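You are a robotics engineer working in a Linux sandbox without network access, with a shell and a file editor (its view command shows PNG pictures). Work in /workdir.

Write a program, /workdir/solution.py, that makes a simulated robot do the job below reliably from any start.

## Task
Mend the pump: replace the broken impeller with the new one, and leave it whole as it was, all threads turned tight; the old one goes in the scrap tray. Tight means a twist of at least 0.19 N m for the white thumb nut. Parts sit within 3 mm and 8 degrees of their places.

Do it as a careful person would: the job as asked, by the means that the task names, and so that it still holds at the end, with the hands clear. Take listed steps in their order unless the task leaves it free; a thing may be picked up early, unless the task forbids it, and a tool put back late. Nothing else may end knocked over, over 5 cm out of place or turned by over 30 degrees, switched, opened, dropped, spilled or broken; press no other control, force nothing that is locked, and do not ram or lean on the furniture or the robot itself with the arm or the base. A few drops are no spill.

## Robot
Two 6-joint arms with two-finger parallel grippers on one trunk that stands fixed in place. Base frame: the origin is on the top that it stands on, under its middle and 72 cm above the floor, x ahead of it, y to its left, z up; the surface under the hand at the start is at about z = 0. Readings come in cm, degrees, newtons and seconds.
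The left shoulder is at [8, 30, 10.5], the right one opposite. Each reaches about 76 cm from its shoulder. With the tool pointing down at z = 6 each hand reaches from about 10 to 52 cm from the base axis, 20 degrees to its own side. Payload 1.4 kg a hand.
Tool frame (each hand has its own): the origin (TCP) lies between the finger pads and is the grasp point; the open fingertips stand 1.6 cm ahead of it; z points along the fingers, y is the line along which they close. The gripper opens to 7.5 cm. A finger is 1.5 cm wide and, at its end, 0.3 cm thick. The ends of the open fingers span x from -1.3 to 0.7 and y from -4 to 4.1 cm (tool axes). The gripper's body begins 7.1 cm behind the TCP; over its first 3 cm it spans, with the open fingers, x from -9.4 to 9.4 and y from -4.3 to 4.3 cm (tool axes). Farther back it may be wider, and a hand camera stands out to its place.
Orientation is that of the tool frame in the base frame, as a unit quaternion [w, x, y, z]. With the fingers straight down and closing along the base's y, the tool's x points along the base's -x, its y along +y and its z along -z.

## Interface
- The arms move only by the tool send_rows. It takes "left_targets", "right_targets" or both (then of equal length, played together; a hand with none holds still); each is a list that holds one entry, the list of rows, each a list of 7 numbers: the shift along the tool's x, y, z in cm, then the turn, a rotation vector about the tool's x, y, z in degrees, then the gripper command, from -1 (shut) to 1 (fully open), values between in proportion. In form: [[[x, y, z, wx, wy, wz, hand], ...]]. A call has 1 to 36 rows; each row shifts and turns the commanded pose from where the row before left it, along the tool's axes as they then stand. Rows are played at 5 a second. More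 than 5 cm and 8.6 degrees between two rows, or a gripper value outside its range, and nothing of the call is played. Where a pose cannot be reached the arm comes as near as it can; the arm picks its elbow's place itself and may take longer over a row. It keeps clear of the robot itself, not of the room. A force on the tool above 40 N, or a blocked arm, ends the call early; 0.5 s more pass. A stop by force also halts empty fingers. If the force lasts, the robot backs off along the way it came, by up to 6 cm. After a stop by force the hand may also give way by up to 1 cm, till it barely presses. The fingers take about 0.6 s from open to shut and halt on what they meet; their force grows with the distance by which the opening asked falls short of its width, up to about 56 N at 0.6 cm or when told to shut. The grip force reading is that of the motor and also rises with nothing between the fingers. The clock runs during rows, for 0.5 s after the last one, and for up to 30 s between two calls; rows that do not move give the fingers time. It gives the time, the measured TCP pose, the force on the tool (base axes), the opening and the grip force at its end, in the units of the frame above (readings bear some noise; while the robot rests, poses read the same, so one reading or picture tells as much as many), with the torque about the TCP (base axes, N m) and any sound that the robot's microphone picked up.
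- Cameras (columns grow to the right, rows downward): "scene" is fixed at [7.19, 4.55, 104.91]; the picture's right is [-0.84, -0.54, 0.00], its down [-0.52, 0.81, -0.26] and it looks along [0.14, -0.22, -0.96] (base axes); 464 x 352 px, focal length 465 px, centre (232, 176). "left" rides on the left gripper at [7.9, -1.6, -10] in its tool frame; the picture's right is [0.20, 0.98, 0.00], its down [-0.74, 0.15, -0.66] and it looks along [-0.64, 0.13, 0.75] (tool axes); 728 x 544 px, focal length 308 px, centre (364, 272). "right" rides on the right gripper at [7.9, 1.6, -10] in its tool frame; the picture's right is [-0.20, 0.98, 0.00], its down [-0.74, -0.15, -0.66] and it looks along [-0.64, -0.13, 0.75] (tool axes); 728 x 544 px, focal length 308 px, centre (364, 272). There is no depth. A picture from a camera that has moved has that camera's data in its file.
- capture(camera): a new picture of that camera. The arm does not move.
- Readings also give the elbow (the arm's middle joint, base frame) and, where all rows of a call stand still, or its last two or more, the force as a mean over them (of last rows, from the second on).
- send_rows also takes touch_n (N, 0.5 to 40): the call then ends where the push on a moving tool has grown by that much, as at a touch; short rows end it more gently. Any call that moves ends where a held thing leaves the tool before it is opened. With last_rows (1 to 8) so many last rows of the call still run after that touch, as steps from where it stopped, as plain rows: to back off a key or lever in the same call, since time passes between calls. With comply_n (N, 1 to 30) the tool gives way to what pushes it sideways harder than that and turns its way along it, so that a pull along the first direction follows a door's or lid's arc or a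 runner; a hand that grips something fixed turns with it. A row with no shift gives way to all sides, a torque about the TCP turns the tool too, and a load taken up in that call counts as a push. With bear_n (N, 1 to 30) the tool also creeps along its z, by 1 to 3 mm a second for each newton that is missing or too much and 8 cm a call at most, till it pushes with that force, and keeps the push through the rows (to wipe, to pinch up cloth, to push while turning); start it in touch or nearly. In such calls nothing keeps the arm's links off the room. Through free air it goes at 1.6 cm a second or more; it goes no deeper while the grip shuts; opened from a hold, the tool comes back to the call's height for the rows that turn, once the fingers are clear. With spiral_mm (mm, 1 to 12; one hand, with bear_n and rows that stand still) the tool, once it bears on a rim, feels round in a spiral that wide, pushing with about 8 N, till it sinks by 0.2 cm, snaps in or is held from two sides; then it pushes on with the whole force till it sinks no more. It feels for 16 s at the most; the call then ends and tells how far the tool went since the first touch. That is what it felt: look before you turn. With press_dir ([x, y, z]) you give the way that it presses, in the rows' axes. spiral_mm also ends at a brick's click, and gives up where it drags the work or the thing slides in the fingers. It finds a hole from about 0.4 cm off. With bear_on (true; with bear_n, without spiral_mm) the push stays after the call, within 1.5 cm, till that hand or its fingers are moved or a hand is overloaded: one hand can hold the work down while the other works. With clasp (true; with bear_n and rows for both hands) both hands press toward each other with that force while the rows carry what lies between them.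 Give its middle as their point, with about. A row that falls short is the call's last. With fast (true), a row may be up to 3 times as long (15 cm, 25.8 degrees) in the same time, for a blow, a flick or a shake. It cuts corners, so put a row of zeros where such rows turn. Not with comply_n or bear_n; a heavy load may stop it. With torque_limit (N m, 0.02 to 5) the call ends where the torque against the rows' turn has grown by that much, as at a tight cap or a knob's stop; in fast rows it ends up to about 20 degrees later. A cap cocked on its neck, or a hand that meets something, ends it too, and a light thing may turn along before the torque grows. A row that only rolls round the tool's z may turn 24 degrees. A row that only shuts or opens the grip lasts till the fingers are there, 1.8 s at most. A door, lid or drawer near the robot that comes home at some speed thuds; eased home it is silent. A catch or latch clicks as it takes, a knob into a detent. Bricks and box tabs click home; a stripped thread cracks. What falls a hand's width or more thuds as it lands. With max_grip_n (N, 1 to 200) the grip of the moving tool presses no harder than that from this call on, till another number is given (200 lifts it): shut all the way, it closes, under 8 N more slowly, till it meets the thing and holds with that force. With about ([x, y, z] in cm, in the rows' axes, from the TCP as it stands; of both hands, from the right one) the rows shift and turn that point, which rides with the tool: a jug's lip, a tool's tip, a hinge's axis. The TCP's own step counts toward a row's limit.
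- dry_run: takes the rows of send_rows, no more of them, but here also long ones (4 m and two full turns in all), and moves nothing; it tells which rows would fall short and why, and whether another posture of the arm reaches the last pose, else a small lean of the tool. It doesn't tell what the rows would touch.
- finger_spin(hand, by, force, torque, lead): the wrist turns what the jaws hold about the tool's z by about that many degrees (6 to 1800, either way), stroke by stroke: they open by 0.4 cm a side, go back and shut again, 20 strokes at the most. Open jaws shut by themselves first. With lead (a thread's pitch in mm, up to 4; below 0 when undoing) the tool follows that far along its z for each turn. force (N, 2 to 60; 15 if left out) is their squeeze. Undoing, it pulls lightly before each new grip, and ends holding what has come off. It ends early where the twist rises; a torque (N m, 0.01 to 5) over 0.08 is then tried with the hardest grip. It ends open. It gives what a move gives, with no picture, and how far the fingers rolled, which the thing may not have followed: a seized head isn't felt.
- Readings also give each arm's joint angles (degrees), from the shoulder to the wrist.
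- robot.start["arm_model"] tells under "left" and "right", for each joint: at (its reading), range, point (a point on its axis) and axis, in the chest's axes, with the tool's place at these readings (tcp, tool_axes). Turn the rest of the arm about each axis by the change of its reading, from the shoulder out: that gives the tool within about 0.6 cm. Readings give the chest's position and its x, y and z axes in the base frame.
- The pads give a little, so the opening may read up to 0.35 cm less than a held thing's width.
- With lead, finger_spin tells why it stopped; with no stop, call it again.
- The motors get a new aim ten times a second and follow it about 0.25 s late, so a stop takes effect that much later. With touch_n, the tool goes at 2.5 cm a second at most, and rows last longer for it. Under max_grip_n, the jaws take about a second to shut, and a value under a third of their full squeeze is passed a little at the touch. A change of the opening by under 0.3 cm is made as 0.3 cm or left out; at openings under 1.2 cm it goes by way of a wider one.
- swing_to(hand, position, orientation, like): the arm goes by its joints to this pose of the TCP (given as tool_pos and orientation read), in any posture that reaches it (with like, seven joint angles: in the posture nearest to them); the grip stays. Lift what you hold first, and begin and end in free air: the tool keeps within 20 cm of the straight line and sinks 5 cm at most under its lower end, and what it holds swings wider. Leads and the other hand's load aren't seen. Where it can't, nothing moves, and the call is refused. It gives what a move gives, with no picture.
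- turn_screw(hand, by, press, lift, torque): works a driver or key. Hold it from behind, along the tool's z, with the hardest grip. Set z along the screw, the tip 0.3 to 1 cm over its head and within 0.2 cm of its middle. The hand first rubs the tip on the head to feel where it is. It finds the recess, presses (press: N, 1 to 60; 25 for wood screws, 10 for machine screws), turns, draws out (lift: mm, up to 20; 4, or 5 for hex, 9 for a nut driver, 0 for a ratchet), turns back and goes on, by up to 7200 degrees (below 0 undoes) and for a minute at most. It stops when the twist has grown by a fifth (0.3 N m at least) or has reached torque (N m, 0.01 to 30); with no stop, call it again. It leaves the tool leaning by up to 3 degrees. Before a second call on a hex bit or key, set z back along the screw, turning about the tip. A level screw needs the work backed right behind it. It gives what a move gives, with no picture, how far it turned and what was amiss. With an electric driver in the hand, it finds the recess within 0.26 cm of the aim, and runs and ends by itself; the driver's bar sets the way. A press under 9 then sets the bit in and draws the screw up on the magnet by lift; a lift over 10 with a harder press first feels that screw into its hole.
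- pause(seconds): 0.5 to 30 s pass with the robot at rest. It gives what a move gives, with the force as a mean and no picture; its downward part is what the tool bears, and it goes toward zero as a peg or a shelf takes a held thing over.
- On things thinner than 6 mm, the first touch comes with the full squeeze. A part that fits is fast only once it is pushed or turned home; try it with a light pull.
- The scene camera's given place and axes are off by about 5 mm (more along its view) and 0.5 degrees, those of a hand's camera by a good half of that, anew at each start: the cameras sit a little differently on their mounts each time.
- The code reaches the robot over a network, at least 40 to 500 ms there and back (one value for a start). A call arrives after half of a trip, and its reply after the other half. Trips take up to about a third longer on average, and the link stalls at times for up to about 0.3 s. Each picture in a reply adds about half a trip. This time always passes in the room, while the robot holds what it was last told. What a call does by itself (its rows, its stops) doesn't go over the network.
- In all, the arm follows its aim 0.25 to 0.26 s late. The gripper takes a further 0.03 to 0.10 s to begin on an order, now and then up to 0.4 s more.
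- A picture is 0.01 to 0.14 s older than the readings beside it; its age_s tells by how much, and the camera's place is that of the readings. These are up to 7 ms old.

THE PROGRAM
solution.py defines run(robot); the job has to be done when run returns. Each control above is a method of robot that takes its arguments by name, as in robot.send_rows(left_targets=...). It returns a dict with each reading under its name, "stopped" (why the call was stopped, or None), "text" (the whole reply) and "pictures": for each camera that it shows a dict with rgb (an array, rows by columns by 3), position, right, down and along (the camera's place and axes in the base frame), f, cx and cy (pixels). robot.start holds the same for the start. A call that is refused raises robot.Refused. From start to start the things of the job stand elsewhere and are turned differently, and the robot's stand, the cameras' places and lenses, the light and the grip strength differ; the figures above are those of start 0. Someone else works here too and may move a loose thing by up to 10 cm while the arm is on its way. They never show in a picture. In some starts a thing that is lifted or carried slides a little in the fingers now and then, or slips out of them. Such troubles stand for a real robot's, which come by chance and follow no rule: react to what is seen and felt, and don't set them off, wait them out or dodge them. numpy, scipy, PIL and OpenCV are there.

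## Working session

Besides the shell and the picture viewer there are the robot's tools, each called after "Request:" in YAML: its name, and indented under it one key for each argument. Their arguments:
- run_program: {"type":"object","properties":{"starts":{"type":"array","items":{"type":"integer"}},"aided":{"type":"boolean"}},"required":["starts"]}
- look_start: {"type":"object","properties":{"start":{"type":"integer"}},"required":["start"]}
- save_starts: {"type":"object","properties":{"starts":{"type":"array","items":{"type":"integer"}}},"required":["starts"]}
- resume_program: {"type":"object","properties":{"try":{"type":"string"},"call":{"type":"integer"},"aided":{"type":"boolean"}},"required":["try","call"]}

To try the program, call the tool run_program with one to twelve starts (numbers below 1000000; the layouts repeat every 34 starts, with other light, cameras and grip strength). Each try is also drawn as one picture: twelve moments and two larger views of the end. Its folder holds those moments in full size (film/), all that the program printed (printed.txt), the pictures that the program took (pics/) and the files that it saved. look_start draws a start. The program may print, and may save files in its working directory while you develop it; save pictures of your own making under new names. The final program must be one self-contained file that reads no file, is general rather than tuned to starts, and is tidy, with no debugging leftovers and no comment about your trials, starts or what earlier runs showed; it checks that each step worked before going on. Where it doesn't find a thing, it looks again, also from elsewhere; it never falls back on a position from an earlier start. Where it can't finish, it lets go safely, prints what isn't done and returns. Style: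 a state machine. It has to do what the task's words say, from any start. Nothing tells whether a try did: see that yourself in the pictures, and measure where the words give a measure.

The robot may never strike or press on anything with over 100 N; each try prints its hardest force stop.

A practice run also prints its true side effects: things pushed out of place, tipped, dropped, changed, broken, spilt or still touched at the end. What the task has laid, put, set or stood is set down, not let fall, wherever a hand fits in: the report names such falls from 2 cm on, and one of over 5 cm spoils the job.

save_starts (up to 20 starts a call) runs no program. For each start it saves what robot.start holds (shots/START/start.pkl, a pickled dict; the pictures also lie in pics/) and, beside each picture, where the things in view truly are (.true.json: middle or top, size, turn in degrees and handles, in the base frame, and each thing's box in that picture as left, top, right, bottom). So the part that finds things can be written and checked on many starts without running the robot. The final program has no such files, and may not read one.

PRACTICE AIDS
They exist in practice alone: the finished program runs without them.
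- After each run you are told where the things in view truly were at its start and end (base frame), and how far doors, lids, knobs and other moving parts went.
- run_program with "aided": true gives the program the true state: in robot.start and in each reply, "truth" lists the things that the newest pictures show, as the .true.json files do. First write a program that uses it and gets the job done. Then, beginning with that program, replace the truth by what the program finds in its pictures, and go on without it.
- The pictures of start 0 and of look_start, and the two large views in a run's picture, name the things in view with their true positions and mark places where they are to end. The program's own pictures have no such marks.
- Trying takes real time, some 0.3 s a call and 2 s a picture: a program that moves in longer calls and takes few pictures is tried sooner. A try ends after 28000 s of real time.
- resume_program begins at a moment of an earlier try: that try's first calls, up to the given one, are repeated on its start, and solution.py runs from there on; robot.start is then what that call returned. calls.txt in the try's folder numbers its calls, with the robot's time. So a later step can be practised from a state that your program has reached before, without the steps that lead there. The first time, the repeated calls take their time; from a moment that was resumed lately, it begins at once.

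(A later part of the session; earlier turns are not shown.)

```bash
cd /workdir; cat src/e_bench.py src/f1_mover.py
```

```text
# ---------------------------------------------------------------- the bench

class Part:
    """A loose part: its looks, how it is gripped and fitted, and where it is."""

    def __init__(self, name, outline, seat, radius, height, width, hold, entry, period, yaws=(0,), tilts=(), warmth=0):
        self.name, self.outline = name, outline
        self.seat = seat      # its pose in the pump
        self.radius, self.height = radius, height
        self.width = width    # of the piece that the fingers grip
        self.hold = hold      # the height of the fingertips over its foot
        self.entry = entry    # how far over its seat it meets its stud or shaft
        self.period = period  # the turn after which it fits again
        self.yaws = yaws      # the turns at which it looks different
        self.tilts = tilts    # those at which it may come to rest after a fall
        self.warmth = warmth  # of its colour: more (1) or less (-1) than the table's, or no telling (0)
        self.small = radius < 2
        self.leeway = (1, 1, 0.05, 0.3, 0.3, 10) if self.small else (1, 1, 0.3, 1.5, 1.5, 5)  # for fits on a floor
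        self.fitted = True
        self.proud = 0.0      # how far it was seen to stand over its seat
        self.undone = 0.0     # how far a nut is turned off its seat
        self.berth = None     # the spot on the table that is kept free for it
        self.place = None     # its pose while it lies on the bench
        self.lost = False     # it is not at that place, and has to be looked for
        self.fallen = False   # it may lie there any way up
        self.gripped = None   # its pose in the tool's axes as it was gripped,
        self.held = None      # and as it was last seen there

    @property
    def spot(self):
        return apply(self.place, self.outline.middle)[:2]

    def lowest(self, place):
        return float(min(apply(place, self.outline.points)[:, 2].min(), place[2, 3]))

    def attitudes(self, tilt):
        """The poses in which it lies on a floor at this tilt, with its middle over the origin."""
        yaws = range(0, 360, 20) if 0 < tilt < 180 else yaw_of(self.place) + np.array(self.yaws)
        places = [turn @ pose(turn=(0, tilt, 0)) @ pose(-self.outline.middle) for turn in turned(yaws)]
        return [shifted(place, (0, 0, -self.lowest(place))) for place in places]

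    def grasp(self, yaw, lift=0.0):
        """The tool pose at which it is gripped where it stands, or this far over that."""
        return self.place @ gripping(0, 0, self.hold + lift, yaw - yaw_of(self.place))


class Tray:
    """A square tray, known by its colour."""

    FLOOR = 0.4

    def __init__(self, name, height, coloured):
        self.name, self.height, self.coloured = name, height, coloured
        self.place = None

    def find(self, view):
        """Look in a picture for a square of the tray's colour with bare table round it; whether it was found."""
        def cells(xs, ys):
            return np.stack(np.meshgrid(np.arange(*xs, 0.5), np.arange(*ys, 0.5), [0.7 * self.height]), -1)[:, :, 0]

        spots = cells((-2, 55), (-64, 64))
        red, blue = view.hues(spots).transpose(2, 0, 1)
        own = self.coloured(red, blue) & (np.linalg.norm(spots - view.eye, axis=2) < 1.8 * view.eye[2])
        evidence = np.where(own, 1.0, -1.0 * (red - blue > 0.4))
        matches = []
        for turn in turned(range(0, 90, 5)):
            beyond = outside_box(turn, cells((-12, 12.5), (-12, 12.5)), 7, 7)
            match = cv2.filter2D(evidence, -1, np.where(beyond < 0, 1.0, -1.0 * (beyond < 1.5))) / (beyond < 0).sum()
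            matches.append((match.max(), shifted(turn, spots.reshape(-1, 3)[match.argmax()] * (1, 1, 0))))
        score, place = max(matches, key=lambda match: match[0])
        share = own[outside_box(place, spots, 7, 7) < 0].mean()
        log(self.name, (round(float(score), 2), round(float(share), 2), place))
        found = score > 0.58 and share > 0.38
        if found:
            self.place = place
        return found

    def holds(self, part):
        """Whether the part lies flat in the tray."""
        return outside_box(self.place, (*part.spot, 0), 4.5, 4.5) < 0 and tilt_of(part.place) < 10


def is_red(red, blue):
    return (red > 0.28) & (red + blue > 0.2)


def is_blue(red, blue):
    return (blue > 0) & (blue - red > 0.13) & (red < -0.08)


class Bench:
    """What stands on the table, and the room that it leaves for a hand."""

    def __init__(self):
        self.pump = self.leaflet = self.shelf = None
        self.scrap = Tray("scrap tray", 2.5, is_red)
        self.spares = Tray("spares tray", 1.2, is_blue)
        self.nuts = [Part(f"thumb nut {k + 1}", nut_outline(), upright(*stud, NUT_SEAT), radius=1.3, height=1.5,
                          width=2.4, hold=0.3, entry=0.8, period=30, tilts=(38, 90, 180), warmth=-1)
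                     for k, stud in enumerate(STUDS)]
        self.cover = Part("cover", cover_outline(), upright(0, 0, COVER_SEAT), radius=6.4, height=4.2,
                          width=3.4, hold=1.3, entry=1.4, period=360, yaws=range(-60, 60, 5))
        self.cap = Part("cap", cap_outline(), upright(0, 0, CAP_SEAT), radius=0.9, height=1.5,
                        width=1.6, hold=0.3, entry=0.8, period=360, tilts=(90, 180), warmth=1)
        self.old, self.new = (Part(name, impeller_outline(vanes), upright(0, 0, IMPELLER_SEAT), radius=2.9, height=3.0,
                                   width=1.65, hold=1.6, entry=3.8, period=60, yaws=yaws)
                              for name, vanes, yaws in (("old impeller", (), (0,)),
                                                        ("new impeller", range(30, 360, 60), range(-30, 30, 10))))
        self.new.fitted = False
        self.parts = [*self.nuts, self.cover, self.cap, self.old, self.new]

    # ---- looks

    def pump_outline(self):
        shape = body_outline(not self.cover.fitted)
        for part in self.parts:
            if part.fitted:
                shape.join(part.outline, part.seat, edges=part is self.cover or part in self.nuts)
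        return shape

    def find_pump(self, view):
        """Look for the pump in a picture of the whole table; whether it was found."""
        fits = view.hunt(self.pump_outline(), grid((12, 44), (-32, 32), 8), 8, turned(range(0, 360, 10)),
                         (1, 1, 0.5, 0.7, 0.7, 4), 12)
        log("scene pump", [(round(fit.score, 2), f6(fit.place)) for fit in fits[:1]])
        found = bool(fits) and fits[0].score > 0.55
        if found:
            self.pump = upright(*fits[0].place[:2, 3], 0, yaw_of(fits[0].place))
        return found

    def find_leaflet(self, view):
        """Look for the leaflet that stands behind the pump; whether it was found."""
        spots = [] if self.pump is None else grid((38, 62), self.pump[1, 3] + np.array([-9, 9]), 6)
        fits = view.hunt(leaflet_outline(), spots, 6, turned(range(-24, 25, 3)), (1, 1, 0.3, 0.5, 0.5, 3), 8)
        log("scene leaflet", [(round(fit.score, 2), f6(fit.place)) for fit in fits[:1]])
        found = bool(fits) and fits[0].score > 0.5
        if found:
            self.leaflet = upright(*fits[0].place[:2, 3], 0, yaw_of(fits[0].place))
        return found

    def is_part(self, view, part, fit):
        """Whether a fit is a good one of this part, rather than of another or of the table's grain."""
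        middle = apply(fit.place, part.outline.middle)
        places = [(p, self.pump @ p.seat if p.fitted else p.place) for p in self.parts if p is not part and not p.lost]
        if any(place is not None and norm(apply(place, p.outline.middle) - middle) < 1.5 for p, place in places):
            return False
        if fit.score < 0.55 or fit.count < 0.3 * len(part.outline.points):
            return False
        table = np.array([s for s in grid((2, 50), (-56, 56), 4) if self.elbow_room(s[:2]) > 0.5])
        table = table[view.shows(table)]
        if not part.warmth or len(table) < 3:
            return True
        inner = middle + [(*polar(0.5 * part.radius, angle), 0) for angle in range(0, 360, 20)]
        own, wood = (np.median(view.hues(points) @ (1, -1)) for points in (inner, table))
        log("  warmth", (round(float(own), 2), round(float(wood), 2)))
        return part.warmth * (own - wood) > 0.15

    # ---- room

    def place_shelf(self):
        """A shelf overhangs the table to the left of the job's things; work out its near corner from them."""
        marks = ((self.leaflet, (-22.6, 36.5)), (self.spares.place, (0.7, 9.5)), (self.scrap.place, (1.5, 63.5)))
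        if self.spares.place is not None or self.scrap.place is not None:
            corners = [place[:2, 3] + step for place, step in marks if place is not None]
            self.shelf = np.array([*np.median(corners, 0), 33.0])

    def shelf_room(self, spheres):
        return float((np.linalg.norm(np.maximum(self.shelf - spheres[:, :3], 0), axis=1) - spheres[:, 3]).min())

    def headroom(self, tool):
        """How far the hand's body stays from the table, the pump, the leaflet, the mast and the arms' feet."""
        points = apply(tool, HAND)
        pump = self.pump[:2, 3]
        towers = [((0, 0), 2.2, 100), ((0, 0), 5, 8), ((6, -30), 7.5, 14), ((6, 30), 7.5, 14),
                  (pump, 2.0, 12.1), (pump, 6.8, 10), (pump, 8.8, 7.5), (pump, 999, 0)]
        x, y, z = apply(inv(self.leaflet), points).T
        leaflet = np.maximum(0.47 * z - 0.88 * x, np.abs(y) - 21) - 0.5
        return float(min(clear_of(towers, points).min(), leaflet.min()))

    def snags(self, points, ignore, gap):
        """How many of these points come nearer than gap to anything that stands on the table."""
        solids = self.pump_outline().solid(0, -5, 1.3, 6, 8).solids
        towers = [(apply(self.pump, (x, y, 0))[:2], radius, top) for x, y, radius, _, top in solids] + [((0, 0), 5, 8)]
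        for part in self.parts:
            if part is not ignore and part.place is not None:
                towers += [(part.spot, part.radius, part.place[2, 3] + 1.3), (part.spot, part.width / 2, part.height)]
        close = clear_of(towers, points) < gap
        close |= (outside_box(self.pump, points, 8.4, 6.67) < gap) & (points[:, 2] < 0.75 + gap)
        for tray in (self.scrap, self.spares):
            close |= (np.abs(outside_box(tray.place, points, 6.8, 6.8)) < 0.5 + gap) & (points[:, 2] < tray.height + gap)
        return int(close.sum())

    def elbow_room(self, spot, ignore=None):
        """How far a spot on the table lies from everything that stands there or is to lie there."""
        boxes = [(self.leaflet @ pose((10, 0, 0)), 11, 22), (self.pump, 8.5, 7.5), (self.scrap.place, 7, 7),
                 (self.spares.place, 7, 7), (pose((6, -30, 0)), 6, 11), (pose((6, 30, 0)), 6, 11)]
        gaps = [norm(spot) - 6] + [outside_box(place, (*spot, 0), *halves) for place, *halves in boxes]
        for part in self.parts:
            taken = part.berth if part.place is None else part.spot
            if taken is not None and part is not ignore:
                gaps.append(norm(spot - taken) - part.radius)
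        return float(min(gaps))

    def floor(self, spot):
        """The height of what a part lies on at this spot."""
        point = (*spot[:2], 0)
        in_pump = apply(inv(self.pump), point)[:2]
        if min(norm(in_pump - stud) for stud in STUDS) < 0.6:
            return NUT_SEAT + 0.6
        if norm(in_pump) < 4:
            return NUT_SEAT if self.cover.fitted else IMPELLER_SEAT + 0.7 * (self.old.fitted or self.new.fitted)
        if any(outside_box(tray.place, point, 6.7, 6.7) < 0 for tray in (self.scrap, self.spares)):
            return Tray.FLOOR
        return 0.75 if outside_box(self.pump, point, 8.4, 6.67) < 0 else 0.0

    def passing_height(self, spot):
        """The height at which fingertips, or the foot of what they hold, pass over a spot."""
        return float(np.interp(norm(spot - self.pump[:2, 3]), (13, 19), (self.ceiling, 6.0)))

    @property
    def ceiling(self):
        return 13.5 if self.cover.fitted else 13.0


def clear_of(towers, points):
    """How far each point lies from the nearest of these upright cylinders (foot, radius, top)."""
    return np.min([np.maximum(np.linalg.norm(points[:, :2] - foot, axis=1) - radius, points[:, 2] - top)
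                   for foot, radius, top in towers], 0)


def apart(spheres, others):
    return float((cdist(spheres[:, :3], others[:, :3]) - spheres[:, 3:] - others[:, 3]).min(initial=99))


def outside_box(place, points, half_x, half_y):
    beyond = np.abs(apply(inv(place), points))[..., :2] - (half_x, half_y)
    return np.linalg.norm(np.maximum(beyond, 0), axis=-1) + np.minimum(beyond.max(-1), 0)


def levelled(place, height):
    """The upright pose with the same turn and the same point at this height."""
    x, y, z = apply(place, (0, 0, height))
    return upright(x, y, z - height, yaw_of(place))


# ---------------------------------------------------------------- getting about

class Mover:
    """An arm at the bench: it finds its way between the things there, and keeps the pump in sight."""

    ROLLS = (0, 20, -20, 40, -40, 60, -60, 80, -80, 100, -100)

    def __init__(self, arm, bench):
        self.arm, self.bench = arm, bench
        self.load = None
        self.other = None  # the other arm, which is parked while this one works
        self.parked = False
        self.waiting = np.zeros((0, 4))  # the spheres that this arm takes up while the other one works

    @property
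    def grip(self):
        """The upright frame between the fingertips."""
        return self.arm.tool @ inv(LEANING)

    @property
    def hang(self):
        """How far the load hangs under the fingertips."""
        return max(self.load.hold, -self.load.lowest(LEANING @ self.load.held)) if self.load else 0.0

    @property
    def downward(self):
        """The way down, in the tool's axes."""
        return [round(float(value), 3) for value in -self.arm.tool[2, :3]]

    def outward(self, spot):
        return bearing(np.asarray(spot)[:2] - self.arm.base)

    # ---- reach

    def room(self, tool, obstacle):
        """How far the arm stays from the shelf, and from an obstacle, at a tool pose; below 0 if it cannot be there."""
        arm, bench = self.arm, self.bench
        joints = arm.as_read(tool)[1] if bench.headroom(tool) > 1.0 else None
        if joints is None or arm.margin(joints) < 4:
            return -9.0
        body = arm.body(joints)
        return min(bench.shelf_room(body), apart(body, obstacle))

    def is_free(self, tool):
        return self.room(tool, self.other.waiting) > 2.2

    def can_reach(self, spot, heights, yaw, lean=15):
        return all(self.is_free(gripping(*spot[:2], z, yaw, lean)) for z in heights)

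    def best_yaw(self, spot, heights, rolls=ROLLS):
        yaws = (self.outward(spot) + roll for roll in rolls)
        return next((yaw for yaw in yaws if self.can_reach(spot, heights, yaw)), None)

    def heights_at(self, spot, part):
        """The least and greatest height of the fingertips as they take or leave a part at this spot."""
        return self.bench.floor(spot) + part.hold, self.bench.passing_height(spot) + part.hold

    def reaches(self, spot, part):
        return self.best_yaw(spot, self.heights_at(spot, part)) is not None

    # ---- moving

    def move(self, *steps, **options):
        """Play the steps, and notice if the load is lost; gives why it stopped, or None."""
        self.parked = False
        stop = self.arm.go(*steps, **options)
        if self.load and self.arm.gap < self.load.width - 0.7:
            log("dropped", self.arm)
            part, self.load = self.load, None
            part.place = levelled(self.arm.tool @ part.held, 0)
            part.lost = part.fallen = True
            raise Trouble(f"the {part.name} slipped out of the fingers")
        return stop

    def glide(self, *steps, **options):
        """Play steps that should meet nothing."""
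        stop = self.move(*steps, **options)
        if stop:
            raise Trouble(f"the {self.arm.side} arm was stopped: {stop}")

    def route(self, target, pull):
        """Tool poses round the arm's foot, over the target; midway they are drawn in by pull."""
        ends = []
        for grip in (self.grip, target @ inv(LEANING)):
            out = self.outward(grip[:3, 3])
            ends.append(np.array([norm(grip[:2, 3] - self.arm.base), out, wrap(yaw_of(grip) - out), grip[2, 3]]))
        change = ends[1] - ends[0]
        length = np.hypot(abs(change[0]) + 2 * pull, np.radians(change[1]) * ends[0][0])
        path = []
        for t in np.linspace(0, 1, int(max(length / 2.5, abs(change[1] + change[2]) / 12)) + 2):
            radius, out, roll, z = ends[0] + t * change
            spot = self.arm.base + polar(radius - pull * np.sin(np.pi * t), out)
            path.append(gripping(*spot, max(z, self.bench.passing_height(spot) + self.hang), out + roll))
        return path

    def best_route(self, target):
        routes = (self.route(target, pull) for pull in (0, 3, 6, 9))
        return min(routes, key=lambda route: sum(not self.is_free(tool) for tool in route))

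    def travel(self, target, rest=4):
        """Go up, across and down again to a tool pose."""
        path = self.best_route(target)
        self.glide(path[0], 1, *path[1:], 1, target, rest, shift=3.0, turn=14)
        if norm((self.arm.tool - target)[:3, 3]) > 2.5:
            raise Trouble(f"the {self.arm.side} arm was held up on its way")

    @property
    def widest(self):
        """The farthest bearing to which the raised arm may swing out."""
        arm, bench = self.arm, self.bench
        for azimuth in range(30, -60, -5):
            ray = [(*(arm.base + polar(r, -azimuth * arm.mirror)), 37, 6) for r in range(0, 40, 2)]
            if bench.shelf is None or bench.shelf_room(np.array(ray)) > 3:
                break
        return -azimuth * arm.mirror

    def high_pose(self, inward=0, radius=17.0):
        """A pose with the hand high, turned in by this angle from the widest bearing."""
        yaw = np.clip(self.widest + inward * self.arm.mirror, -60, 60)
        return pointing_down(*(self.arm.base + polar(radius, yaw)), 15.0, yaw)

    def folded_pose(self, azimuth):
        """The arm folded, so that it passes under the shelf."""
        return gripping(*(self.arm.base + polar(25.5, azimuth)), 11.2, azimuth, 56)

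    @property
    def folded(self):
        return self.arm.tool[2, 2] > -0.6

    @property
    def rest_azimuth(self):
        """How far the folded arm swings out: not far under the shelf, where other things stand."""
        aside = self.bench.shelf[1] + 7 - self.arm.base[1] if self.arm.side == "left" else 99
        return -self.arm.mirror * float(np.degrees(np.arcsin(np.clip(aside / 25, 0, 0.5))))

    def curve(self, start, end):
        """Tool poses from one to another, round the arm's foot; the arm swings early and stretches late."""
        first, last = (upright(*self.arm.base, 0, self.outward(tool[:3, 3])) for tool in (start, end))
        near = inv(first) @ start
        change, swing = offset(near, inv(last) @ end), yaw_of(last) - yaw_of(first)
        return [first @ upright(0, 0, 0, t * swing) @ near @ pose(t * t * change[:3], t * t * change[3:])
                for t in np.linspace(0, 1, int(abs(swing) / 7 + norm(change[:3]) / 4) + 2)[1:]]

    def swing_folded(self, azimuth):
        folded = self.folded_pose(self.outward(self.arm.tool[:3, 3]))
        self.glide(folded, *self.curve(folded, self.folded_pose(azimuth)), 2)

    def unfold(self):
        if self.folded:
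            self.swing_folded(self.widest)
            self.glide(self.high_pose(), 2)

    def stand_by(self, inward=0, radius=17.0):
        """Take the hand to a high pose."""
        self.unfold()
        here, tool = self.arm.tool, self.high_pose(inward, radius)
        if self.arm.sightings:
            self.travel(tool)
        else:
            self.glide(shifted(here, (0, 0, max(14.5 - here[2, 3], 0))), 1, tool, 4)

    def park(self):
        """Fold the arm, and swing it out of the other one's way."""
        if not self.parked:
            if not self.folded:
                self.stand_by()
            self.swing_folded(self.rest_azimuth)
            self.parked = True

    # ---- looking

    def check_camera(self):
        for inward, radius in ((0, 24), (15, 27), (30, 24), (45, 27)):
            if self.arm.mount is None:
                self.arm.go(7.5)
                self.stand_by(inward, radius)
                self.arm.find_fingers()
        if self.arm.mount is None:
            raise Trouble(f"the {self.arm.side} camera does not make out its fingers")

    def loaded(self, shape, view):
        """The pump's outline with the load in front of it."""
        if self.load:
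            shape.join(self.load.outline, inv(self.bench.pump) @ view.tool @ self.load.held, edges=False)
        return shape

    def calibrate(self):
        """Learn the arm's errors, and the pump's place, from three views of the pump."""
        arm, bench = self.arm, self.bench
        arm.sightings = []
        for rolls in ((0, 20, -20, 40, -40), (-70, -50, -30), (70, 50, 30)):
            yaw = self.best_yaw(bench.pump[:2, 3], [14], rolls)
            if yaw is None:
                continue
            self.travel(gripping(*bench.pump[:2, 3], 14, yaw), 6)
            view = arm.look()
            shape = self.loaded(bench.pump_outline(), view)
            fit = view.locate(shape, bench.pump, 0.75)
            log("first", view, fit)
            if fit.score > 0.6:
                bench.pump = levelled(arm.learn(view, shape, fit.place, 0, anchored=True), 9)
        if not arm.sightings:
            raise Moved(f"the {arm.side} camera does not find the pump")

    def see_pump(self, view=None, learn=False):
        """Update the pump's pose from a picture."""
        view, bench = view or self.arm.look(), self.bench
        shape = self.loaded(bench.pump_outline(), view)
        fit = view.locate(shape, bench.pump, 0.62)
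        log("pump", view, fit)
        if fit.score < 0.52:
            raise Moved("the pump is not where it was")
        place = self.arm.learn(view, shape, fit.place, 0) if learn and fit.score > 0.7 else fit.place
        bench.pump = levelled(place, 9)

    def see_load(self, view):
        """Update how the load sits in the fingers; whether that is still much as it was gripped."""
        part = self.load
        prior = view.tool @ part.gripped
        slides = [(0, 0, z, *(view.tool[:3, 1] * angle)) for z in np.arange(part.hold - part.height, 0.5, 0.3)
                  for angle in range(-30, 31, 5)]
        firm = view.find(part.outline, prior, (0.2, 0.2, 0.06, 0.3, 0.3, 1), 10)
        loose = view.find(part.outline, prior, (1, 1, 1, 8, 8, 8), 70, slides, 12)
        change = offset(prior, loose.place)
        slid = loose.support > firm.support + 0.08 and (norm(change[:3]) > 0.5 or norm(change[3:5]) > 4)
        fit = loose if slid else firm
        log("load", view, fit)
        log("slid" if slid else "  firm", (round(firm.support, 2), round(loose.support, 2), change))
        if fit.score > 0.4:
            part.held = inv(view.tool) @ fit.place
        return fit.score > 0.4 and not slid

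    def check_load(self):
        """Take a picture in which the load has to sit as it was gripped."""
        view = self.arm.look()
        if not self.see_load(view):
            raise Trouble(f"the {self.load.name} has slid in the fingers")
        return view
```

```bash
cd /workdir; cat src/f2_handler.py
```

```text
# ---------------------------------------------------------------- loose parts

class Handler(Mover):
    """It also finds, picks up and sets down the parts that lie on the bench."""

    # ---- finding

    def make_out(self, view, part, spots, spacing):
        """The best fit of a part near any of the spots, whichever way it lies; None if there is none."""
        fits = [fit for tilt in (0, *part.tilts)
                for fit in view.hunt(part.outline, spots, spacing, part.attitudes(tilt), part.leeway, 12, 3)]
        if not part.small and fits and fits[0].score < 0.7:
            propped = spread_over((0.3, 0.9, 1.5), range(-20, 21, 10), (-10, 0, 10))
            fits += [view.find(part.outline, fit.place, (3, 3, 1.5, 20, 20, 10), 40, propped, 8) for fit in fits[:7:3]]
        fits.sort(key=lambda fit: -fit.support)
        log("  made out", [(round(f.support, 2), round(tilt_of(f.place)), f.place[:2, 3].round(1)) for f in fits[:6]])
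        return next((fit for fit in fits if self.bench.is_part(view, part, fit)), None)

    def see_part(self, part):
        """Update the pose of a part that lies under the hand from a picture."""
        arm, bench = self.arm, self.bench
        view, floor = arm.look(), bench.floor(part.spot)
        if part.small:
            fit = view.find(part.outline, part.place, part.leeway, 50)
        else:
            fit = view.locate(part.outline, part.place, 0.68, part.yaws if part.period < 360 else (0,))
        if not bench.is_part(view, part, fit) or (part.fallen and part.small):
            fit = self.make_out(view, part, [np.array([*part.spot, floor])], 6)
        log(part.name, view, fit)
        if fit is None:
            part.lost = part.fallen = True
            raise Trouble(f"the {part.name} is not where it was")
        part.place = fit.place
        if not part.small and tilt_of(fit.place) < (5 if arm.sightings else 9) and bench.floor(part.spot) < 1:
            part.place = levelled(arm.learn(view, part.outline, fit.place, bench.floor(part.spot)), 1.5)

    def outlooks(self, centre, spots):
        """Tool poses to search round a centre from, each with how well it shows each of the spots."""
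        arm, bench = self.arm, self.bench
        solids, in_pump = bench.pump_outline().solids, inv(bench.pump)
        for radius, swing, roll, lean in product(range(16, 41, 6), range(-60, 61, 20), range(-100, 101, 50), (0, 15)):
            out = self.outward(centre) + swing
            tool = gripping(*(arm.base + polar(radius, out)), 14, out + roll, lean)
            if abs(out) < 100 and self.is_free(tool):
                view = arm.prospect(tool)
                hidden = behind_cylinders(apply(in_pump, spots + (0, 0, 0.5)), apply(in_pump, view.eye), solids)
                whole = np.all([view.shows(spots + (*polar(2, angle), 0.5)) for angle in range(0, 360, 90)], 0)
                yield tool, (whole & ~hidden) * np.interp(np.linalg.norm(spots - view.eye, axis=1), (25, 38), (1, 0))

    def search(self, part):
        """Look for a lost part from one place after another, the likeliest first; whether it was found."""
        arm, bench, centre = self.arm, self.bench, part.spot
        spots = [spot for spot in grid((0, 52), (-62, 62), 4) if apply(inv(bench.leaflet), spot)[0] < 0]
        spots += [apply(bench.pump, (*spot, 0)) for spot in (*STUDS, (0, 0))]
        spots = np.array([(*spot[:2], bench.floor(spot)) for spot in spots])
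        odds = 1 / (1 + (np.linalg.norm(spots[:, :2] - centre, axis=1) / 8) ** 3)
        outlooks = list(self.outlooks(centre, spots))
        arm.go(7.5)
        for _ in range(min(7, len(outlooks))):
            tool, seen = max(outlooks, key=lambda outlook: odds @ outlook[1])
            self.travel(tool)
            view = arm.look()
            fit = self.make_out(view, part, spots[seen > 0], 4)
            log("search", view, fit)
            if fit:
                part.place, part.lost = fit.place, False
                return True
            odds *= 1 - 0.9 * seen
        return False

    # ---- picking up

    def snags(self, tool, part):
        """How many points of the open hand would come close to other things than the part."""
        fingers, hand = apply(tool, finger_points(part.width + 2.6)), apply(tool, HAND)
        return self.bench.snags(fingers, part, 0.2) + self.bench.snags(hand, part, 1.5)

    def pick_yaw(self, part, for_pump):
        """The yaw to grip a lying part at, such that the hand can also bring it to its seat."""
        spot, seat = part.spot, self.bench.pump @ part.seat
        low, high = self.heights_at(spot, part)
        for_pump = for_pump and tilt_of(part.place) < 30
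        options = []
        for roll in range(-100, 101, 10):
            yaw = self.outward(spot) + roll
            there = wrap(yaw + yaw_of(seat) - yaw_of(part.place) - self.outward(seat[:3, 3]), part.period)
            cost = roll ** 2 + for_pump * there ** 2 + 1e4 * self.snags(gripping(*spot, low, yaw), part)
            options.append((cost, yaw, self.outward(seat[:3, 3]) + there))
        at_seat = (seat[2, 3] + part.hold, self.bench.ceiling + part.hold)
        for _, yaw, there in sorted(options):
            if self.can_reach(spot, (low, high), yaw) and (not for_pump or self.can_reach(seat[:2, 3], at_seat, there)):
                return yaw
        raise Trouble(f"the {part.name} is out of reach")

    def approach(self, part, for_pump):
        """Bring the open fingers over a part, and see how it lies; gives the hand's yaw."""
        self.arm.go(part.width + 2.6)
        for _ in range(4):
            spot, tilt, yaw = part.spot, tilt_of(part.place), self.pick_yaw(part, for_pump)
            hover = part.height + (1.8 if self.arm.sightings else 4)
            self.travel(gripping(*spot, self.bench.floor(spot) + hover, yaw))
            self.see_part(part)
            if norm(part.spot - spot) < 2.5 and abs(tilt_of(part.place) - tilt) < 20:
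                return yaw
        raise Trouble(f"the {part.name} does not stay in its place")

    def shut_on(self, part, place):
        """Shut the fingers on a part that lies at this pose."""
        arm = self.arm
        arm.go(0.0, 2)
        log("shut", arm)
        if abs(arm.gap - part.width) > 0.35:
            raise Trouble(f"the fingers did not get the {part.name}")
        part.held = inv(arm.tool) @ place
        part.held[1, 3] -= apply(part.held, (0, 0, part.hold + 0.6))[1]
        part.place, part.fitted, part.fallen, part.gripped, self.load = None, False, False, part.held, part

    def pick_up(self, part, for_pump=True):
        """Take a part up from where it lies, upright."""
        for _ in range(5):
            yaw = self.approach(part, for_pump)
            if tilt_of(part.place) < 30:
                break
            self.turn_over(part)
        else:
            raise Trouble(f"the {part.name} does not stand up")
        self.glide(part.grasp(yaw, part.height + 1.2 - part.hold), 1, part.grasp(yaw, 0.6), 3, shift=1)
        self.see_part(part)
        if tilt_of(part.place) > 30:
            raise Trouble(f"the {part.name} has fallen over")
        self.arm.settle(part.grasp(yaw), 0.12, 1.0)
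        self.shut_on(part, part.place)
        self.glide(shifted(self.arm.aim, (0, 0, 1.5)), 1, shift=0.75)

    def leans(self, spot, yaw, part):
        """The leans at which the hand can take or leave a small part at this spot and yaw."""
        low, high = self.heights_at(spot, part)
        if not self.can_reach(spot, (low + 3, high), yaw):
            return []
        return [lean for lean in range(-38, 43, 5) if self.can_reach(spot, (low, low + 3), yaw, lean)
                and not self.snags(gripping(*spot, low + 0.2, yaw, lean), part)]

    def turn_over(self, part):
        """Take up a small part that has fallen over, tip it as far upright as the wrist allows, and set it down."""
        arm, berth = self.arm, self.free_spot(part)
        if tilt_of(part.place) < 150:
            yaws = bearing(part.place[:2, 2]) + np.array([0, 180])
        else:
            yaws = self.outward(part.spot) + np.array(self.ROLLS)
        takes = [(yaw, lean) for yaw in yaws for lean in self.leans(part.spot, yaw, part)]
        facing = max((self.outward(berth) + roll for roll in (70, -70, 90, -90, 50, -50, 0)),
                     key=lambda yaw: len(self.leans(berth, yaw, part)))
        options = [(tilt_of(leaning(last) @ inv(gripping(0, 0, 0, yaw, lean)) @ part.place) + 0.05 * abs(lean - 15),
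                    yaw, lean, last) for (yaw, lean), last in product(takes, self.leans(berth, facing, part))]
        if not options:
            raise Trouble(f"the fingers do not get at the {part.name}")
        _, yaw, lean, last = min(options)
        log("turn over", (min(options), berth, facing))
        floor = self.bench.floor(part.spot)
        self.travel(gripping(*part.spot, floor + 3.5, yaw))
        self.see_part(part)
        x, y, z = apply(part.place, part.outline.middle)
        z = max(z - 0.6, floor + 0.3)
        self.glide(gripping(x, y, floor + 3.2, yaw, lean), 1, gripping(x, y, z + 0.3, yaw, lean), 2, shift=1)
        arm.settle(gripping(x, y, z, yaw, lean), 0.12, 1.0)
        self.shut_on(part, part.place)
        self.glide(shifted(arm.aim, (0, 0, 2.5)), 1, shift=1)
        self.travel(gripping(*berth, 3.5, facing), 1)
        self.glide(gripping(*berth, 3.2, facing, last), 1, gripping(*berth, 2.0, facing, last), 2, shift=1)
        self.let_down(0.0)
        part.fallen, part.period = True, 30
        arm.go(part.width + 2.6)

    # ---- setting down

    def free_spot(self, part, other=None):
        """Keep a clear spot on the table for a part, that this arm and the other one, if any, can reach."""
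        bench, workers = self.bench, [self, other] if other else [self]
        pump = bench.pump[:2, 3]

        def suits(spot):
            return (norm(spot - pump) > 13 and bench.elbow_room(spot, part) > part.radius + 0.5
                    and all(worker.reaches(spot, part) for worker in workers))

        def merit(spot):
            room = min(bench.elbow_room(spot, part) - max(part.radius, 2.5), 3.0)
            return room - 0.05 * norm(spot - pump) - 0.04 * max(abs(norm(spot - w.arm.base) - 31) for w in workers)

        if part.berth is None or not suits(part.berth):
            spots = [spot[:2] for spot in grid((12, 47), (-46, 46), 1.5)]
            spots = [s for s in spots if norm(s - pump) > 14 and all(20 < norm(s - w.arm.base) < 48 for w in workers)]
            part.berth = next(filter(suits, sorted(spots, key=merit, reverse=True)), None)
        if part.berth is None:
            raise Trouble(f"there is no room to lay down the {part.name}")
        return part.berth

    def hold_over(self, spot):
        """Carry the load over a spot; gives a picture from there."""
        part = self.load
        yaw = self.best_yaw(spot, self.heights_at(spot, part))
        if yaw is None:
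            raise Trouble(f"the place for the {part.name} is out of reach")
        self.travel(gripping(*spot, self.bench.floor(spot) + part.height + self.hang - part.hold + 1.0, yaw), 3)
        view = self.arm.look()
        self.see_load(view)
        return view

    def let_down(self, floor):
        """Lower the load till it touches the floor, let go and lift the hand."""
        part, arm = self.load, self.arm
        for _ in range(3):
            foot = part.lowest(arm.tool @ part.held) - floor
            stop = self.move(shifted(arm.aim, (0, 0, -max(foot, 0) - 0.8)), 2, shift=0.15, touch_n=6)
            log("touch", arm)
            if stop and part.lowest(arm.tool @ part.held) < floor + 0.7:
                break
        part.place, self.load = levelled(arm.tool @ part.held, part.outline.middle[2]), None
        part.place[2, 3] = np.clip(part.place[2, 3], floor - 0.25, floor + 0.25)
        arm.go(part.width + 1.6, 1, shifted(arm.aim, (0, 0, part.height - part.hold + 1.2)), 4, shift=1.5)

    def set_down(self, spot):
        """Stand the load, which is held over this spot, on it, and see that it is there."""
        part, arm, floor = self.load, self.arm, self.bench.floor(spot)
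        facing = yaw_of(arm.tool @ part.held)
        tools = (upright(*spot, floor, facing + roll) @ inv(part.held) for roll in self.ROLLS)
        level = next(filter(self.is_free, tools), None)
        if level is None:
            part.fallen = True
        else:
            self.glide(shifted(level, (0, 0, 1.2)), 1, shift=1)
        self.let_down(floor)
        self.see_part(part)

    def lay_down(self, other=None):
        """Set the load down on the table, where this arm and the other one, if any, can reach it."""
        spot = self.free_spot(self.load, other)
        self.hold_over(spot)
        self.set_down(spot)
```

```bash
cd /workdir; cat src/f3_fitter.py
```

```text
# ---------------------------------------------------------------- work on the pump

class Fitter(Handler):
    """It also takes the parts off the pump and fits them on again."""

    THREAD = 6 * 360  # degrees from a nut's seat to the end of its stud
    PITCH = 0.1
    TIGHT = 0.40      # N m as read; the wrist's own friction is about 0.07 of it

    def back_off(self):
        """Take the hand straight up from where a step has failed. A part that sticks in the pump is left there."""
        arm, part = self.arm, self.load
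        if not part:
            arm.go(min(arm.gap + 1.5, 7.5))
        rise = self.bench.passing_height(self.grip[:2, 3]) + self.hang - self.grip[2, 3]
        if rise > 0 and self.move(shifted(arm.tool, (0, 0, rise)), 2, shift=0.5, touch_n=20) and part:
            if norm((arm.tool @ part.held - self.bench.pump @ part.seat)[:3, 3]) < part.entry + 0.3:
                self.leave_in_pump()

    # ---- the cover, the cap and the impellers

    def take_out(self, part):
        """Draw a part straight up out of the pump. For a cap that sits tight, the other hand holds the pump down."""
        arm, bench = self.arm, self.bench
        z, clear = part.seat[2, 3] + part.hold, 13.0 + part.hold
        yaws = [self.outward(bench.pump[:3, 3]) + roll for roll in self.ROLLS]
        yaws = (yaw for yaw in yaws if self.can_reach(bench.pump[:2, 3], (z, clear), yaw))
        yaw = next((yaw for yaw in yaws
                    if part is not bench.cap or self.other.way_to_rim(gripping(*bench.pump[:2, 3], z, yaw))), None)
        if yaw is None:
            raise Trouble(f"the {part.name} is out of reach")
        arm.go(part.width + 2.0)
        self.come_over((0, 0), bench.ceiling, yaw)
        self.glide(gripping(*bench.pump[:2, 3], z + 1, yaw), 3, shift=1.5)
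        self.see_pump()
        x, y, floor = bench.pump[:3, 3]
        arm.settle(gripping(x, y, floor + z + part.proud, yaw), 0.12, 1.0)
        self.shut_on(part, shifted(bench.pump @ part.seat, (0, 0, part.proud)))
        part.proud = 0.0
        free = self.draws(1.5, 14)
        if not free and part is bench.cap:
            with self.other.holding_pump_down():
                free = self.draws(2.4, 33)
        if not free:
            self.leave_in_pump()
            raise Trouble(f"the {part.name} does not come out")
        self.glide(gripping(x, y, floor + clear, yaw), 3, shift=0.6)
        self.see_load(arm.look())

    def draws(self, rise, force):
        """Pull the load up by this much, with no more than this force; whether it came."""
        before = self.arm.tool
        stop = self.move(shifted(before, (0, 0, rise)), 2, shift=0.12, touch_n=force)
        log("drawn", self.arm)
        if stop:
            self.move(before, 2, shift=0.3)
        return not stop

    def way_to_rim(self, other_tool):
        """Tool poses that lay the shut fingers on the housing's rim, between two studs and clear of the other arm."""
        pump, obstacle = self.bench.pump, self.other.arm.body(self.other.arm.solve(other_tool))
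        options = []
        for turn, lean, roll in product(range(-50, 51, 10), (64, 73), (-90, -72, 72, 90)):
            yaw = self.outward(pump[:3, 3]) + turn
            tips = shifted(upright(*polar(-2.8, yaw), RIM, yaw), pump[:3, 3]) @ pose(turn=(0, -lean, 0))
            tool = tips @ FLIP @ pose((0, 0, -1.6), (0, 0, roll))
            aside = min(norm(apply(inv(pump) @ tool, (-1.2, 0, -1.4))[:2] - stud) for stud in STUDS)
            if aside > 2.3 and (room := self.room(tool, obstacle)) > 2:
                options.append((min(room, 3.5) + 2 * min(aside, 3.5) + abs(roll) / 90, tool))
        for _, tool in sorted(options, key=lambda option: -option[0]):
            way = self.curve(self.folded_pose(self.widest), shifted(tool @ pose((0, 0, -5)), (0, 0, 1.2)))
            if all(self.room(step, obstacle) > 2 for step in way[::-1]):
                return [*way, tool]
        return None

    @contextmanager
    def holding_pump_down(self):
        """Press on the housing's rim with the shut fingers, while the other hand pulls."""
        arm, bench = self.arm, self.bench
        pump, way = bench.pump, self.way_to_rim(self.other.arm.read)
        if way is None:
            raise Trouble("there is no room to hold the pump down")
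        if arm.mount is None:
            self.check_camera()
            self.park()
        self.swing_folded(self.widest)
        try:
            self.glide(0.0, *way[:-1], 4, turn=14)
            self.see_pump(learn=True)
            rim = shifted(way[-1], (bench.pump - pump)[:3, 3])
            self.glide(shifted(rim, (0, 0, 1.2)), 2, shift=1.5)
            self.move(12, bear_n=20, press_dir=self.downward, bear_on=True)
            log("holding", (offset(rim, arm.tool), arm.force, arm.reply["text"][-300:]))
            if norm((arm.tool - rim)[:3, 3]) > 1.8:
                raise Trouble("the fingers have missed the pump's rim")
            yield
        finally:
            bench.pump, arm.command = pump, arm.read.copy()
            if norm((arm.tool - way[-1])[:3, 3]) < 5:
                self.move(shifted(arm.tool, (0, 0, 1.5)), 1, shift=0.5)
            reached = np.argmin([norm((arm.tool - tool)[:3, 3]) for tool in way[:-1]])
            self.glide(*way[reached::-1], self.folded_pose(self.widest), 7.5, turn=14)
            self.park()

    def come_over(self, point, z, yaw):
        """Bring the empty hand over a point of the pump, as a picture from there shows it."""
        for _ in range(3):
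            spot = apply(self.bench.pump, (*point[:2], 0))[:2]
            self.travel(gripping(*spot, z, yaw))
            self.see_pump(learn=True)
            if norm(apply(self.bench.pump, (*point[:2], 0))[:2] - spot) < 1.0:
                return
        raise Moved("the pump does not stay in its place")

    def over(self, goal, height):
        """The tool pose that holds the load this high over a pose in the pump."""
        return shifted(self.bench.pump @ goal, (0, 0, height)) @ inv(self.load.held)

    def height_over(self, goal):
        return float((self.arm.tool @ self.load.held - self.bench.pump @ goal)[2, 3])

    def bring(self):
        """Carry the load over its seat; gives the nearest pose in the pump in which it fits."""
        part, bench = self.load, self.bench
        seat = bench.pump @ part.seat
        facing = yaw_of(gripping(0, 0, 0, self.outward(seat[:3, 3])) @ part.held) - yaw_of(seat)
        goals = [part.seat @ upright(0, 0, 0, facing + wrap(-facing, part.period) + k * part.period)
                 for k in (0, -1, 1, -2, 2, -3, 3)]
        top = bench.ceiling - part.seat[2, 3]
        goal = next((g for g in goals if self.is_free(self.over(g, 0)) and self.is_free(self.over(g, top))), goals[0])
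        outside = [tool for tool in self.best_route(self.over(goal, top))
                   if norm((tool @ part.held - bench.pump)[:2, 3]) > part.radius + 7]
        if outside and not part.small:
            self.travel(outside[-1], 2)
            self.check_load()
        self.travel(self.over(goal, top))
        self.see_pump(self.check_load(), learn=True)
        return goal

    def line_up(self, goal):
        """Hold the load just over its stud or shaft, by pictures that show both."""
        arm, height = self.arm, self.load.entry + 0.35
        self.glide(self.over(goal, height + 0.5), 2, shift=1.5)
        for _ in range(4):
            arm.settle(self.over(goal, height))
            self.see_pump(self.check_load())
            log("lined", (offset(self.bench.pump @ goal, arm.tool @ self.load.held), arm.reply["clock"]))
            if norm((self.over(goal, height) - arm.tool)[:2, 3]) < 0.1:
                break

    def press(self, goal, force, seconds, **options):
        """Push the load straight down; gives its height over the goal."""
        self.move(int(5 * seconds), bear_n=force, press_dir=self.downward, **options)
        log("press", self.arm)
        log("height", round(self.height_over(goal), 2))
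        return self.height_over(goal)

    def enter(self, goal):
        """Bring the load down onto its stud or shaft, feeling round for it if need be; whether it went on."""
        entry = self.load.entry
        self.line_up(goal)
        if self.press(goal, 5, 1.4) > entry - 0.1:
            self.press(goal, 8, 1, spiral_mm=4)
        if self.height_over(goal) < entry - 0.1:
            return True
        self.move(shifted(self.arm.aim, (0, 0, 0.9)), 2, shift=0.3)
        return False

    def fit_in(self, push):
        """Put the load on its shaft or studs and push it home."""
        part = self.load
        goal = self.bring()
        if not any(self.enter(goal) for _ in range(3)):
            raise Trouble(f"the {part.name} does not go on")
        if self.press(goal, push, 1.5 + 0.6 * self.height_over(goal)) > 0.35:
            self.press(goal, min(push + 6, 30), 1, spiral_mm=2)
        if self.height_over(goal) > 0.5:
            raise Trouble(f"the {part.name} does not go home")
        self.leave_in_pump()

    def leave_in_pump(self):
        part, arm = self.load, self.arm
        part.fitted, part.berth, self.load = True, None, None
        arm.go(part.width + 1.6, 1, shifted(arm.aim, (0, 0, part.height - part.hold + 0.8)), 4, shift=1.5)

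    def is_home(self, part):
        """See from over a fitted part how far it stands proud of its seat."""
        view = self.arm.look()
        self.see_pump(view)
        seat, steps = self.bench.pump @ part.seat, spread_over(z=np.arange(-0.2, part.entry + 0.4, 0.1))
        fit = view.find(part.outline, seat, (0.05, 0.05, 1, 1, 1, 3), 0, steps)
        log("seated", view, fit)
        log("proud", offset(seat, fit.place))
        part.proud = max(offset(seat, fit.place)[2], 0.0) if fit.score > 0.4 else 0.0
        return fit.score > 0.4 and part.proud < 0.2

    # ---- the thumb nuts

    def stud(self, nut):
        """The point at which the fingertips hold a nut on its stud."""
        rise = self.PITCH * np.clip(nut.undone, 0, self.THREAD) / 360
        return apply(self.bench.pump @ nut.seat, (0, 0, nut.hold + rise))

    def swing(self, nut):
        """The least, middle and greatest yaw at which the hand can turn a nut on its stud."""
        centre = self.stud(nut)
        middle = self.best_yaw(centre, (8.7, 13.8))
        if middle is None:
            raise Trouble(f"{nut.name} is out of reach")
        ends = []
        for way in (-10, 10):
            yaw = middle
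            while abs(yaw + way - self.outward(centre)) < 101 and self.can_reach(centre, (8.7, 10.6), yaw + way):
                yaw += way
            ends.append(yaw)
        if ends[1] - ends[0] < 30:
            raise Trouble(f"there is no room to turn {nut.name}")
        return ends[0], middle, ends[1]

    def yaw_about(self, centre):
        """The hand's yaw, counted from the direction of a point from the arm's foot."""
        return self.outward(centre) + wrap(yaw_of(self.grip) - self.outward(centre))

    def arc(self, centre, z, yaw, rate, start=None):
        """Tool poses round an upright line to this height and yaw, from the hand's own or the start's."""
        start = start or (self.grip[2, 3], self.yaw_about(centre))
        count = int(np.ceil(abs(yaw - start[1]) / rate + 1e-6))
        return [gripping(*centre[:2], *step) for step in np.linspace(start, (z, yaw), count + 1)[1:]]

    def stroke(self, nut, start, end, look=False, rate=14, **options):
        """Turn the open hand to the yaw start, grip the nut and turn it to the yaw end; gives why it stopped."""
        centre = self.stud(nut)
        ready = [3.9, *self.arc(centre, centre[2], start, 22), 2]
        if look:
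            self.glide(*ready, 2, turn=24)
            self.see_pump()
            centre = self.stud(nut)
            ready = [gripping(*centre, start)]
        rise = self.PITCH * (end - start) / 360
        turning = [*self.arc(centre, centre[2] + rise, end, rate, (centre[2], start)), 1]
        if options:
            self.glide(*ready, 0.0, turn=24)
            stop = self.move(*turning, turn=rate + 0.4, **options)
        else:
            stop = self.glide(*ready, 0.0, *turning, turn=24)
        log("stroke", self.arm)
        if abs(self.arm.gap - nut.width) > 0.35:
            raise Trouble(f"the fingers did not get {nut.name}")
        nut.undone += self.yaw_about(centre) - start
        return stop

    def comes_off(self):
        """Pull lightly on the gripped nut; whether it follows."""
        before, aim = self.grip[2, 3], self.arm.aim
        for lift, least in ((0.45, 0.2), (0.9, 0.55)):
            self.move(shifted(aim, (0, 0, lift + before - (aim @ inv(LEANING))[2, 3])), 2, shift=0.25)
            log("pull", self.arm)
            if self.grip[2, 3] - before < least:
                self.move(aim)
                return False
        return True

    def reach_down_to(self, nut, middle, yaw):
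        """Bring the open fingers round a nut on its stud, at this yaw."""
        self.arm.go(4.0)
        self.come_over(nut.seat[:2, 3], 12.5, middle)
        centre = self.stud(nut)
        self.glide(*self.arc(centre, 10.8, yaw, 20), 2, turn=24)
        self.glide(gripping(*centre, yaw), 1, shift=1)

    def unscrew(self, nut):
        """Turn a nut off its stud and lift it."""
        low, middle, high = self.swing(nut)
        self.reach_down_to(nut, middle, low)
        for count in range(int(1.5 * self.THREAD / (high - low))):
            self.stroke(nut, low, high, look=count % 4 == 1)
            if nut.undone > self.THREAD - 280 and self.comes_off():
                break
        else:
            raise Trouble(f"{nut.name} does not come off")
        nut.fitted, nut.undone, self.load = False, self.THREAD, nut
        nut.held = nut.gripped = inv(LEANING) @ upright(0, 0, -nut.hold)
        centre, z = self.stud(nut), self.grip[2, 3] + 0.5
        self.glide(gripping(*centre[:2], z, high), *self.arc(centre, 13.8, middle, 14, (z, high)), 1, turn=24)

    def start_thread(self):
        """Set the nut in the hand on its stud and turn it till it holds."""
        nut, arm = self.load, self.arm
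        low, middle, high = self.swing(nut)
        start, end = min(middle + 60, high), max(middle - 60, low)
        self.bring()
        for _ in range(4):
            self.glide(*self.arc(self.stud(nut), 10.8, start, 14), 2, turn=24)
            if not self.enter(nut.seat @ upright(0, 0, 0, yaw_of(arm.tool @ nut.held) - yaw_of(self.bench.pump))):
                continue
            axis = pose((arm.tool @ nut.held)[:3, 3])
            turns = [upright(0, 0, self.PITCH * angle / 360 - 0.1, angle)
                     for angle in np.linspace(0, end - start, int((start - end) / 12) + 1)]
            self.move(*(axis @ turn @ inv(axis) @ arm.aim for turn in turns), 1, turn=24)
            log("started", arm)
            if not self.comes_off():
                nut.fitted, nut.berth, nut.undone, self.load = True, None, self.THREAD + end - start, None
                return
        raise Trouble(f"{nut.name} does not take its thread")

    def run_down(self, nut):
        """Turn a started nut till it bears on the cover."""
        low, _, high = self.swing(nut)
        for count in range(int(1.5 * self.THREAD / (high - low))):
            rate = 8 if nut.undone - (high - low) < 320 else 14
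            if self.stroke(nut, high, low, count % 4 == 0, rate, torque_limit=0.25):
                log("undone", round(nut.undone))
                return
        raise Trouble(f"{nut.name} does not come to its seat")

    def tighten(self, nut):
        """Turn a seated nut on in small steps till the wrist feels it tight."""
        arm = self.arm
        low, middle, high = self.swing(nut)
        start = min(max(middle + 20, low + 70), high)
        self.stroke(nut, start, start - 4, rate=4)
        centre = self.stud(nut)
        for yaw in np.arange(start - 8, low - 1, -3.0):
            self.move(gripping(*centre, yaw), 1)
            log("twist", arm)
            if arm.torque[2] > self.TIGHT:
                break
        else:
            raise Trouble(f"{nut.name} does not get tight")
        arm.go(4.0, 1, gripping(*centre[:2], centre[2] + 2.2, yaw), 4, shift=1.5)
```

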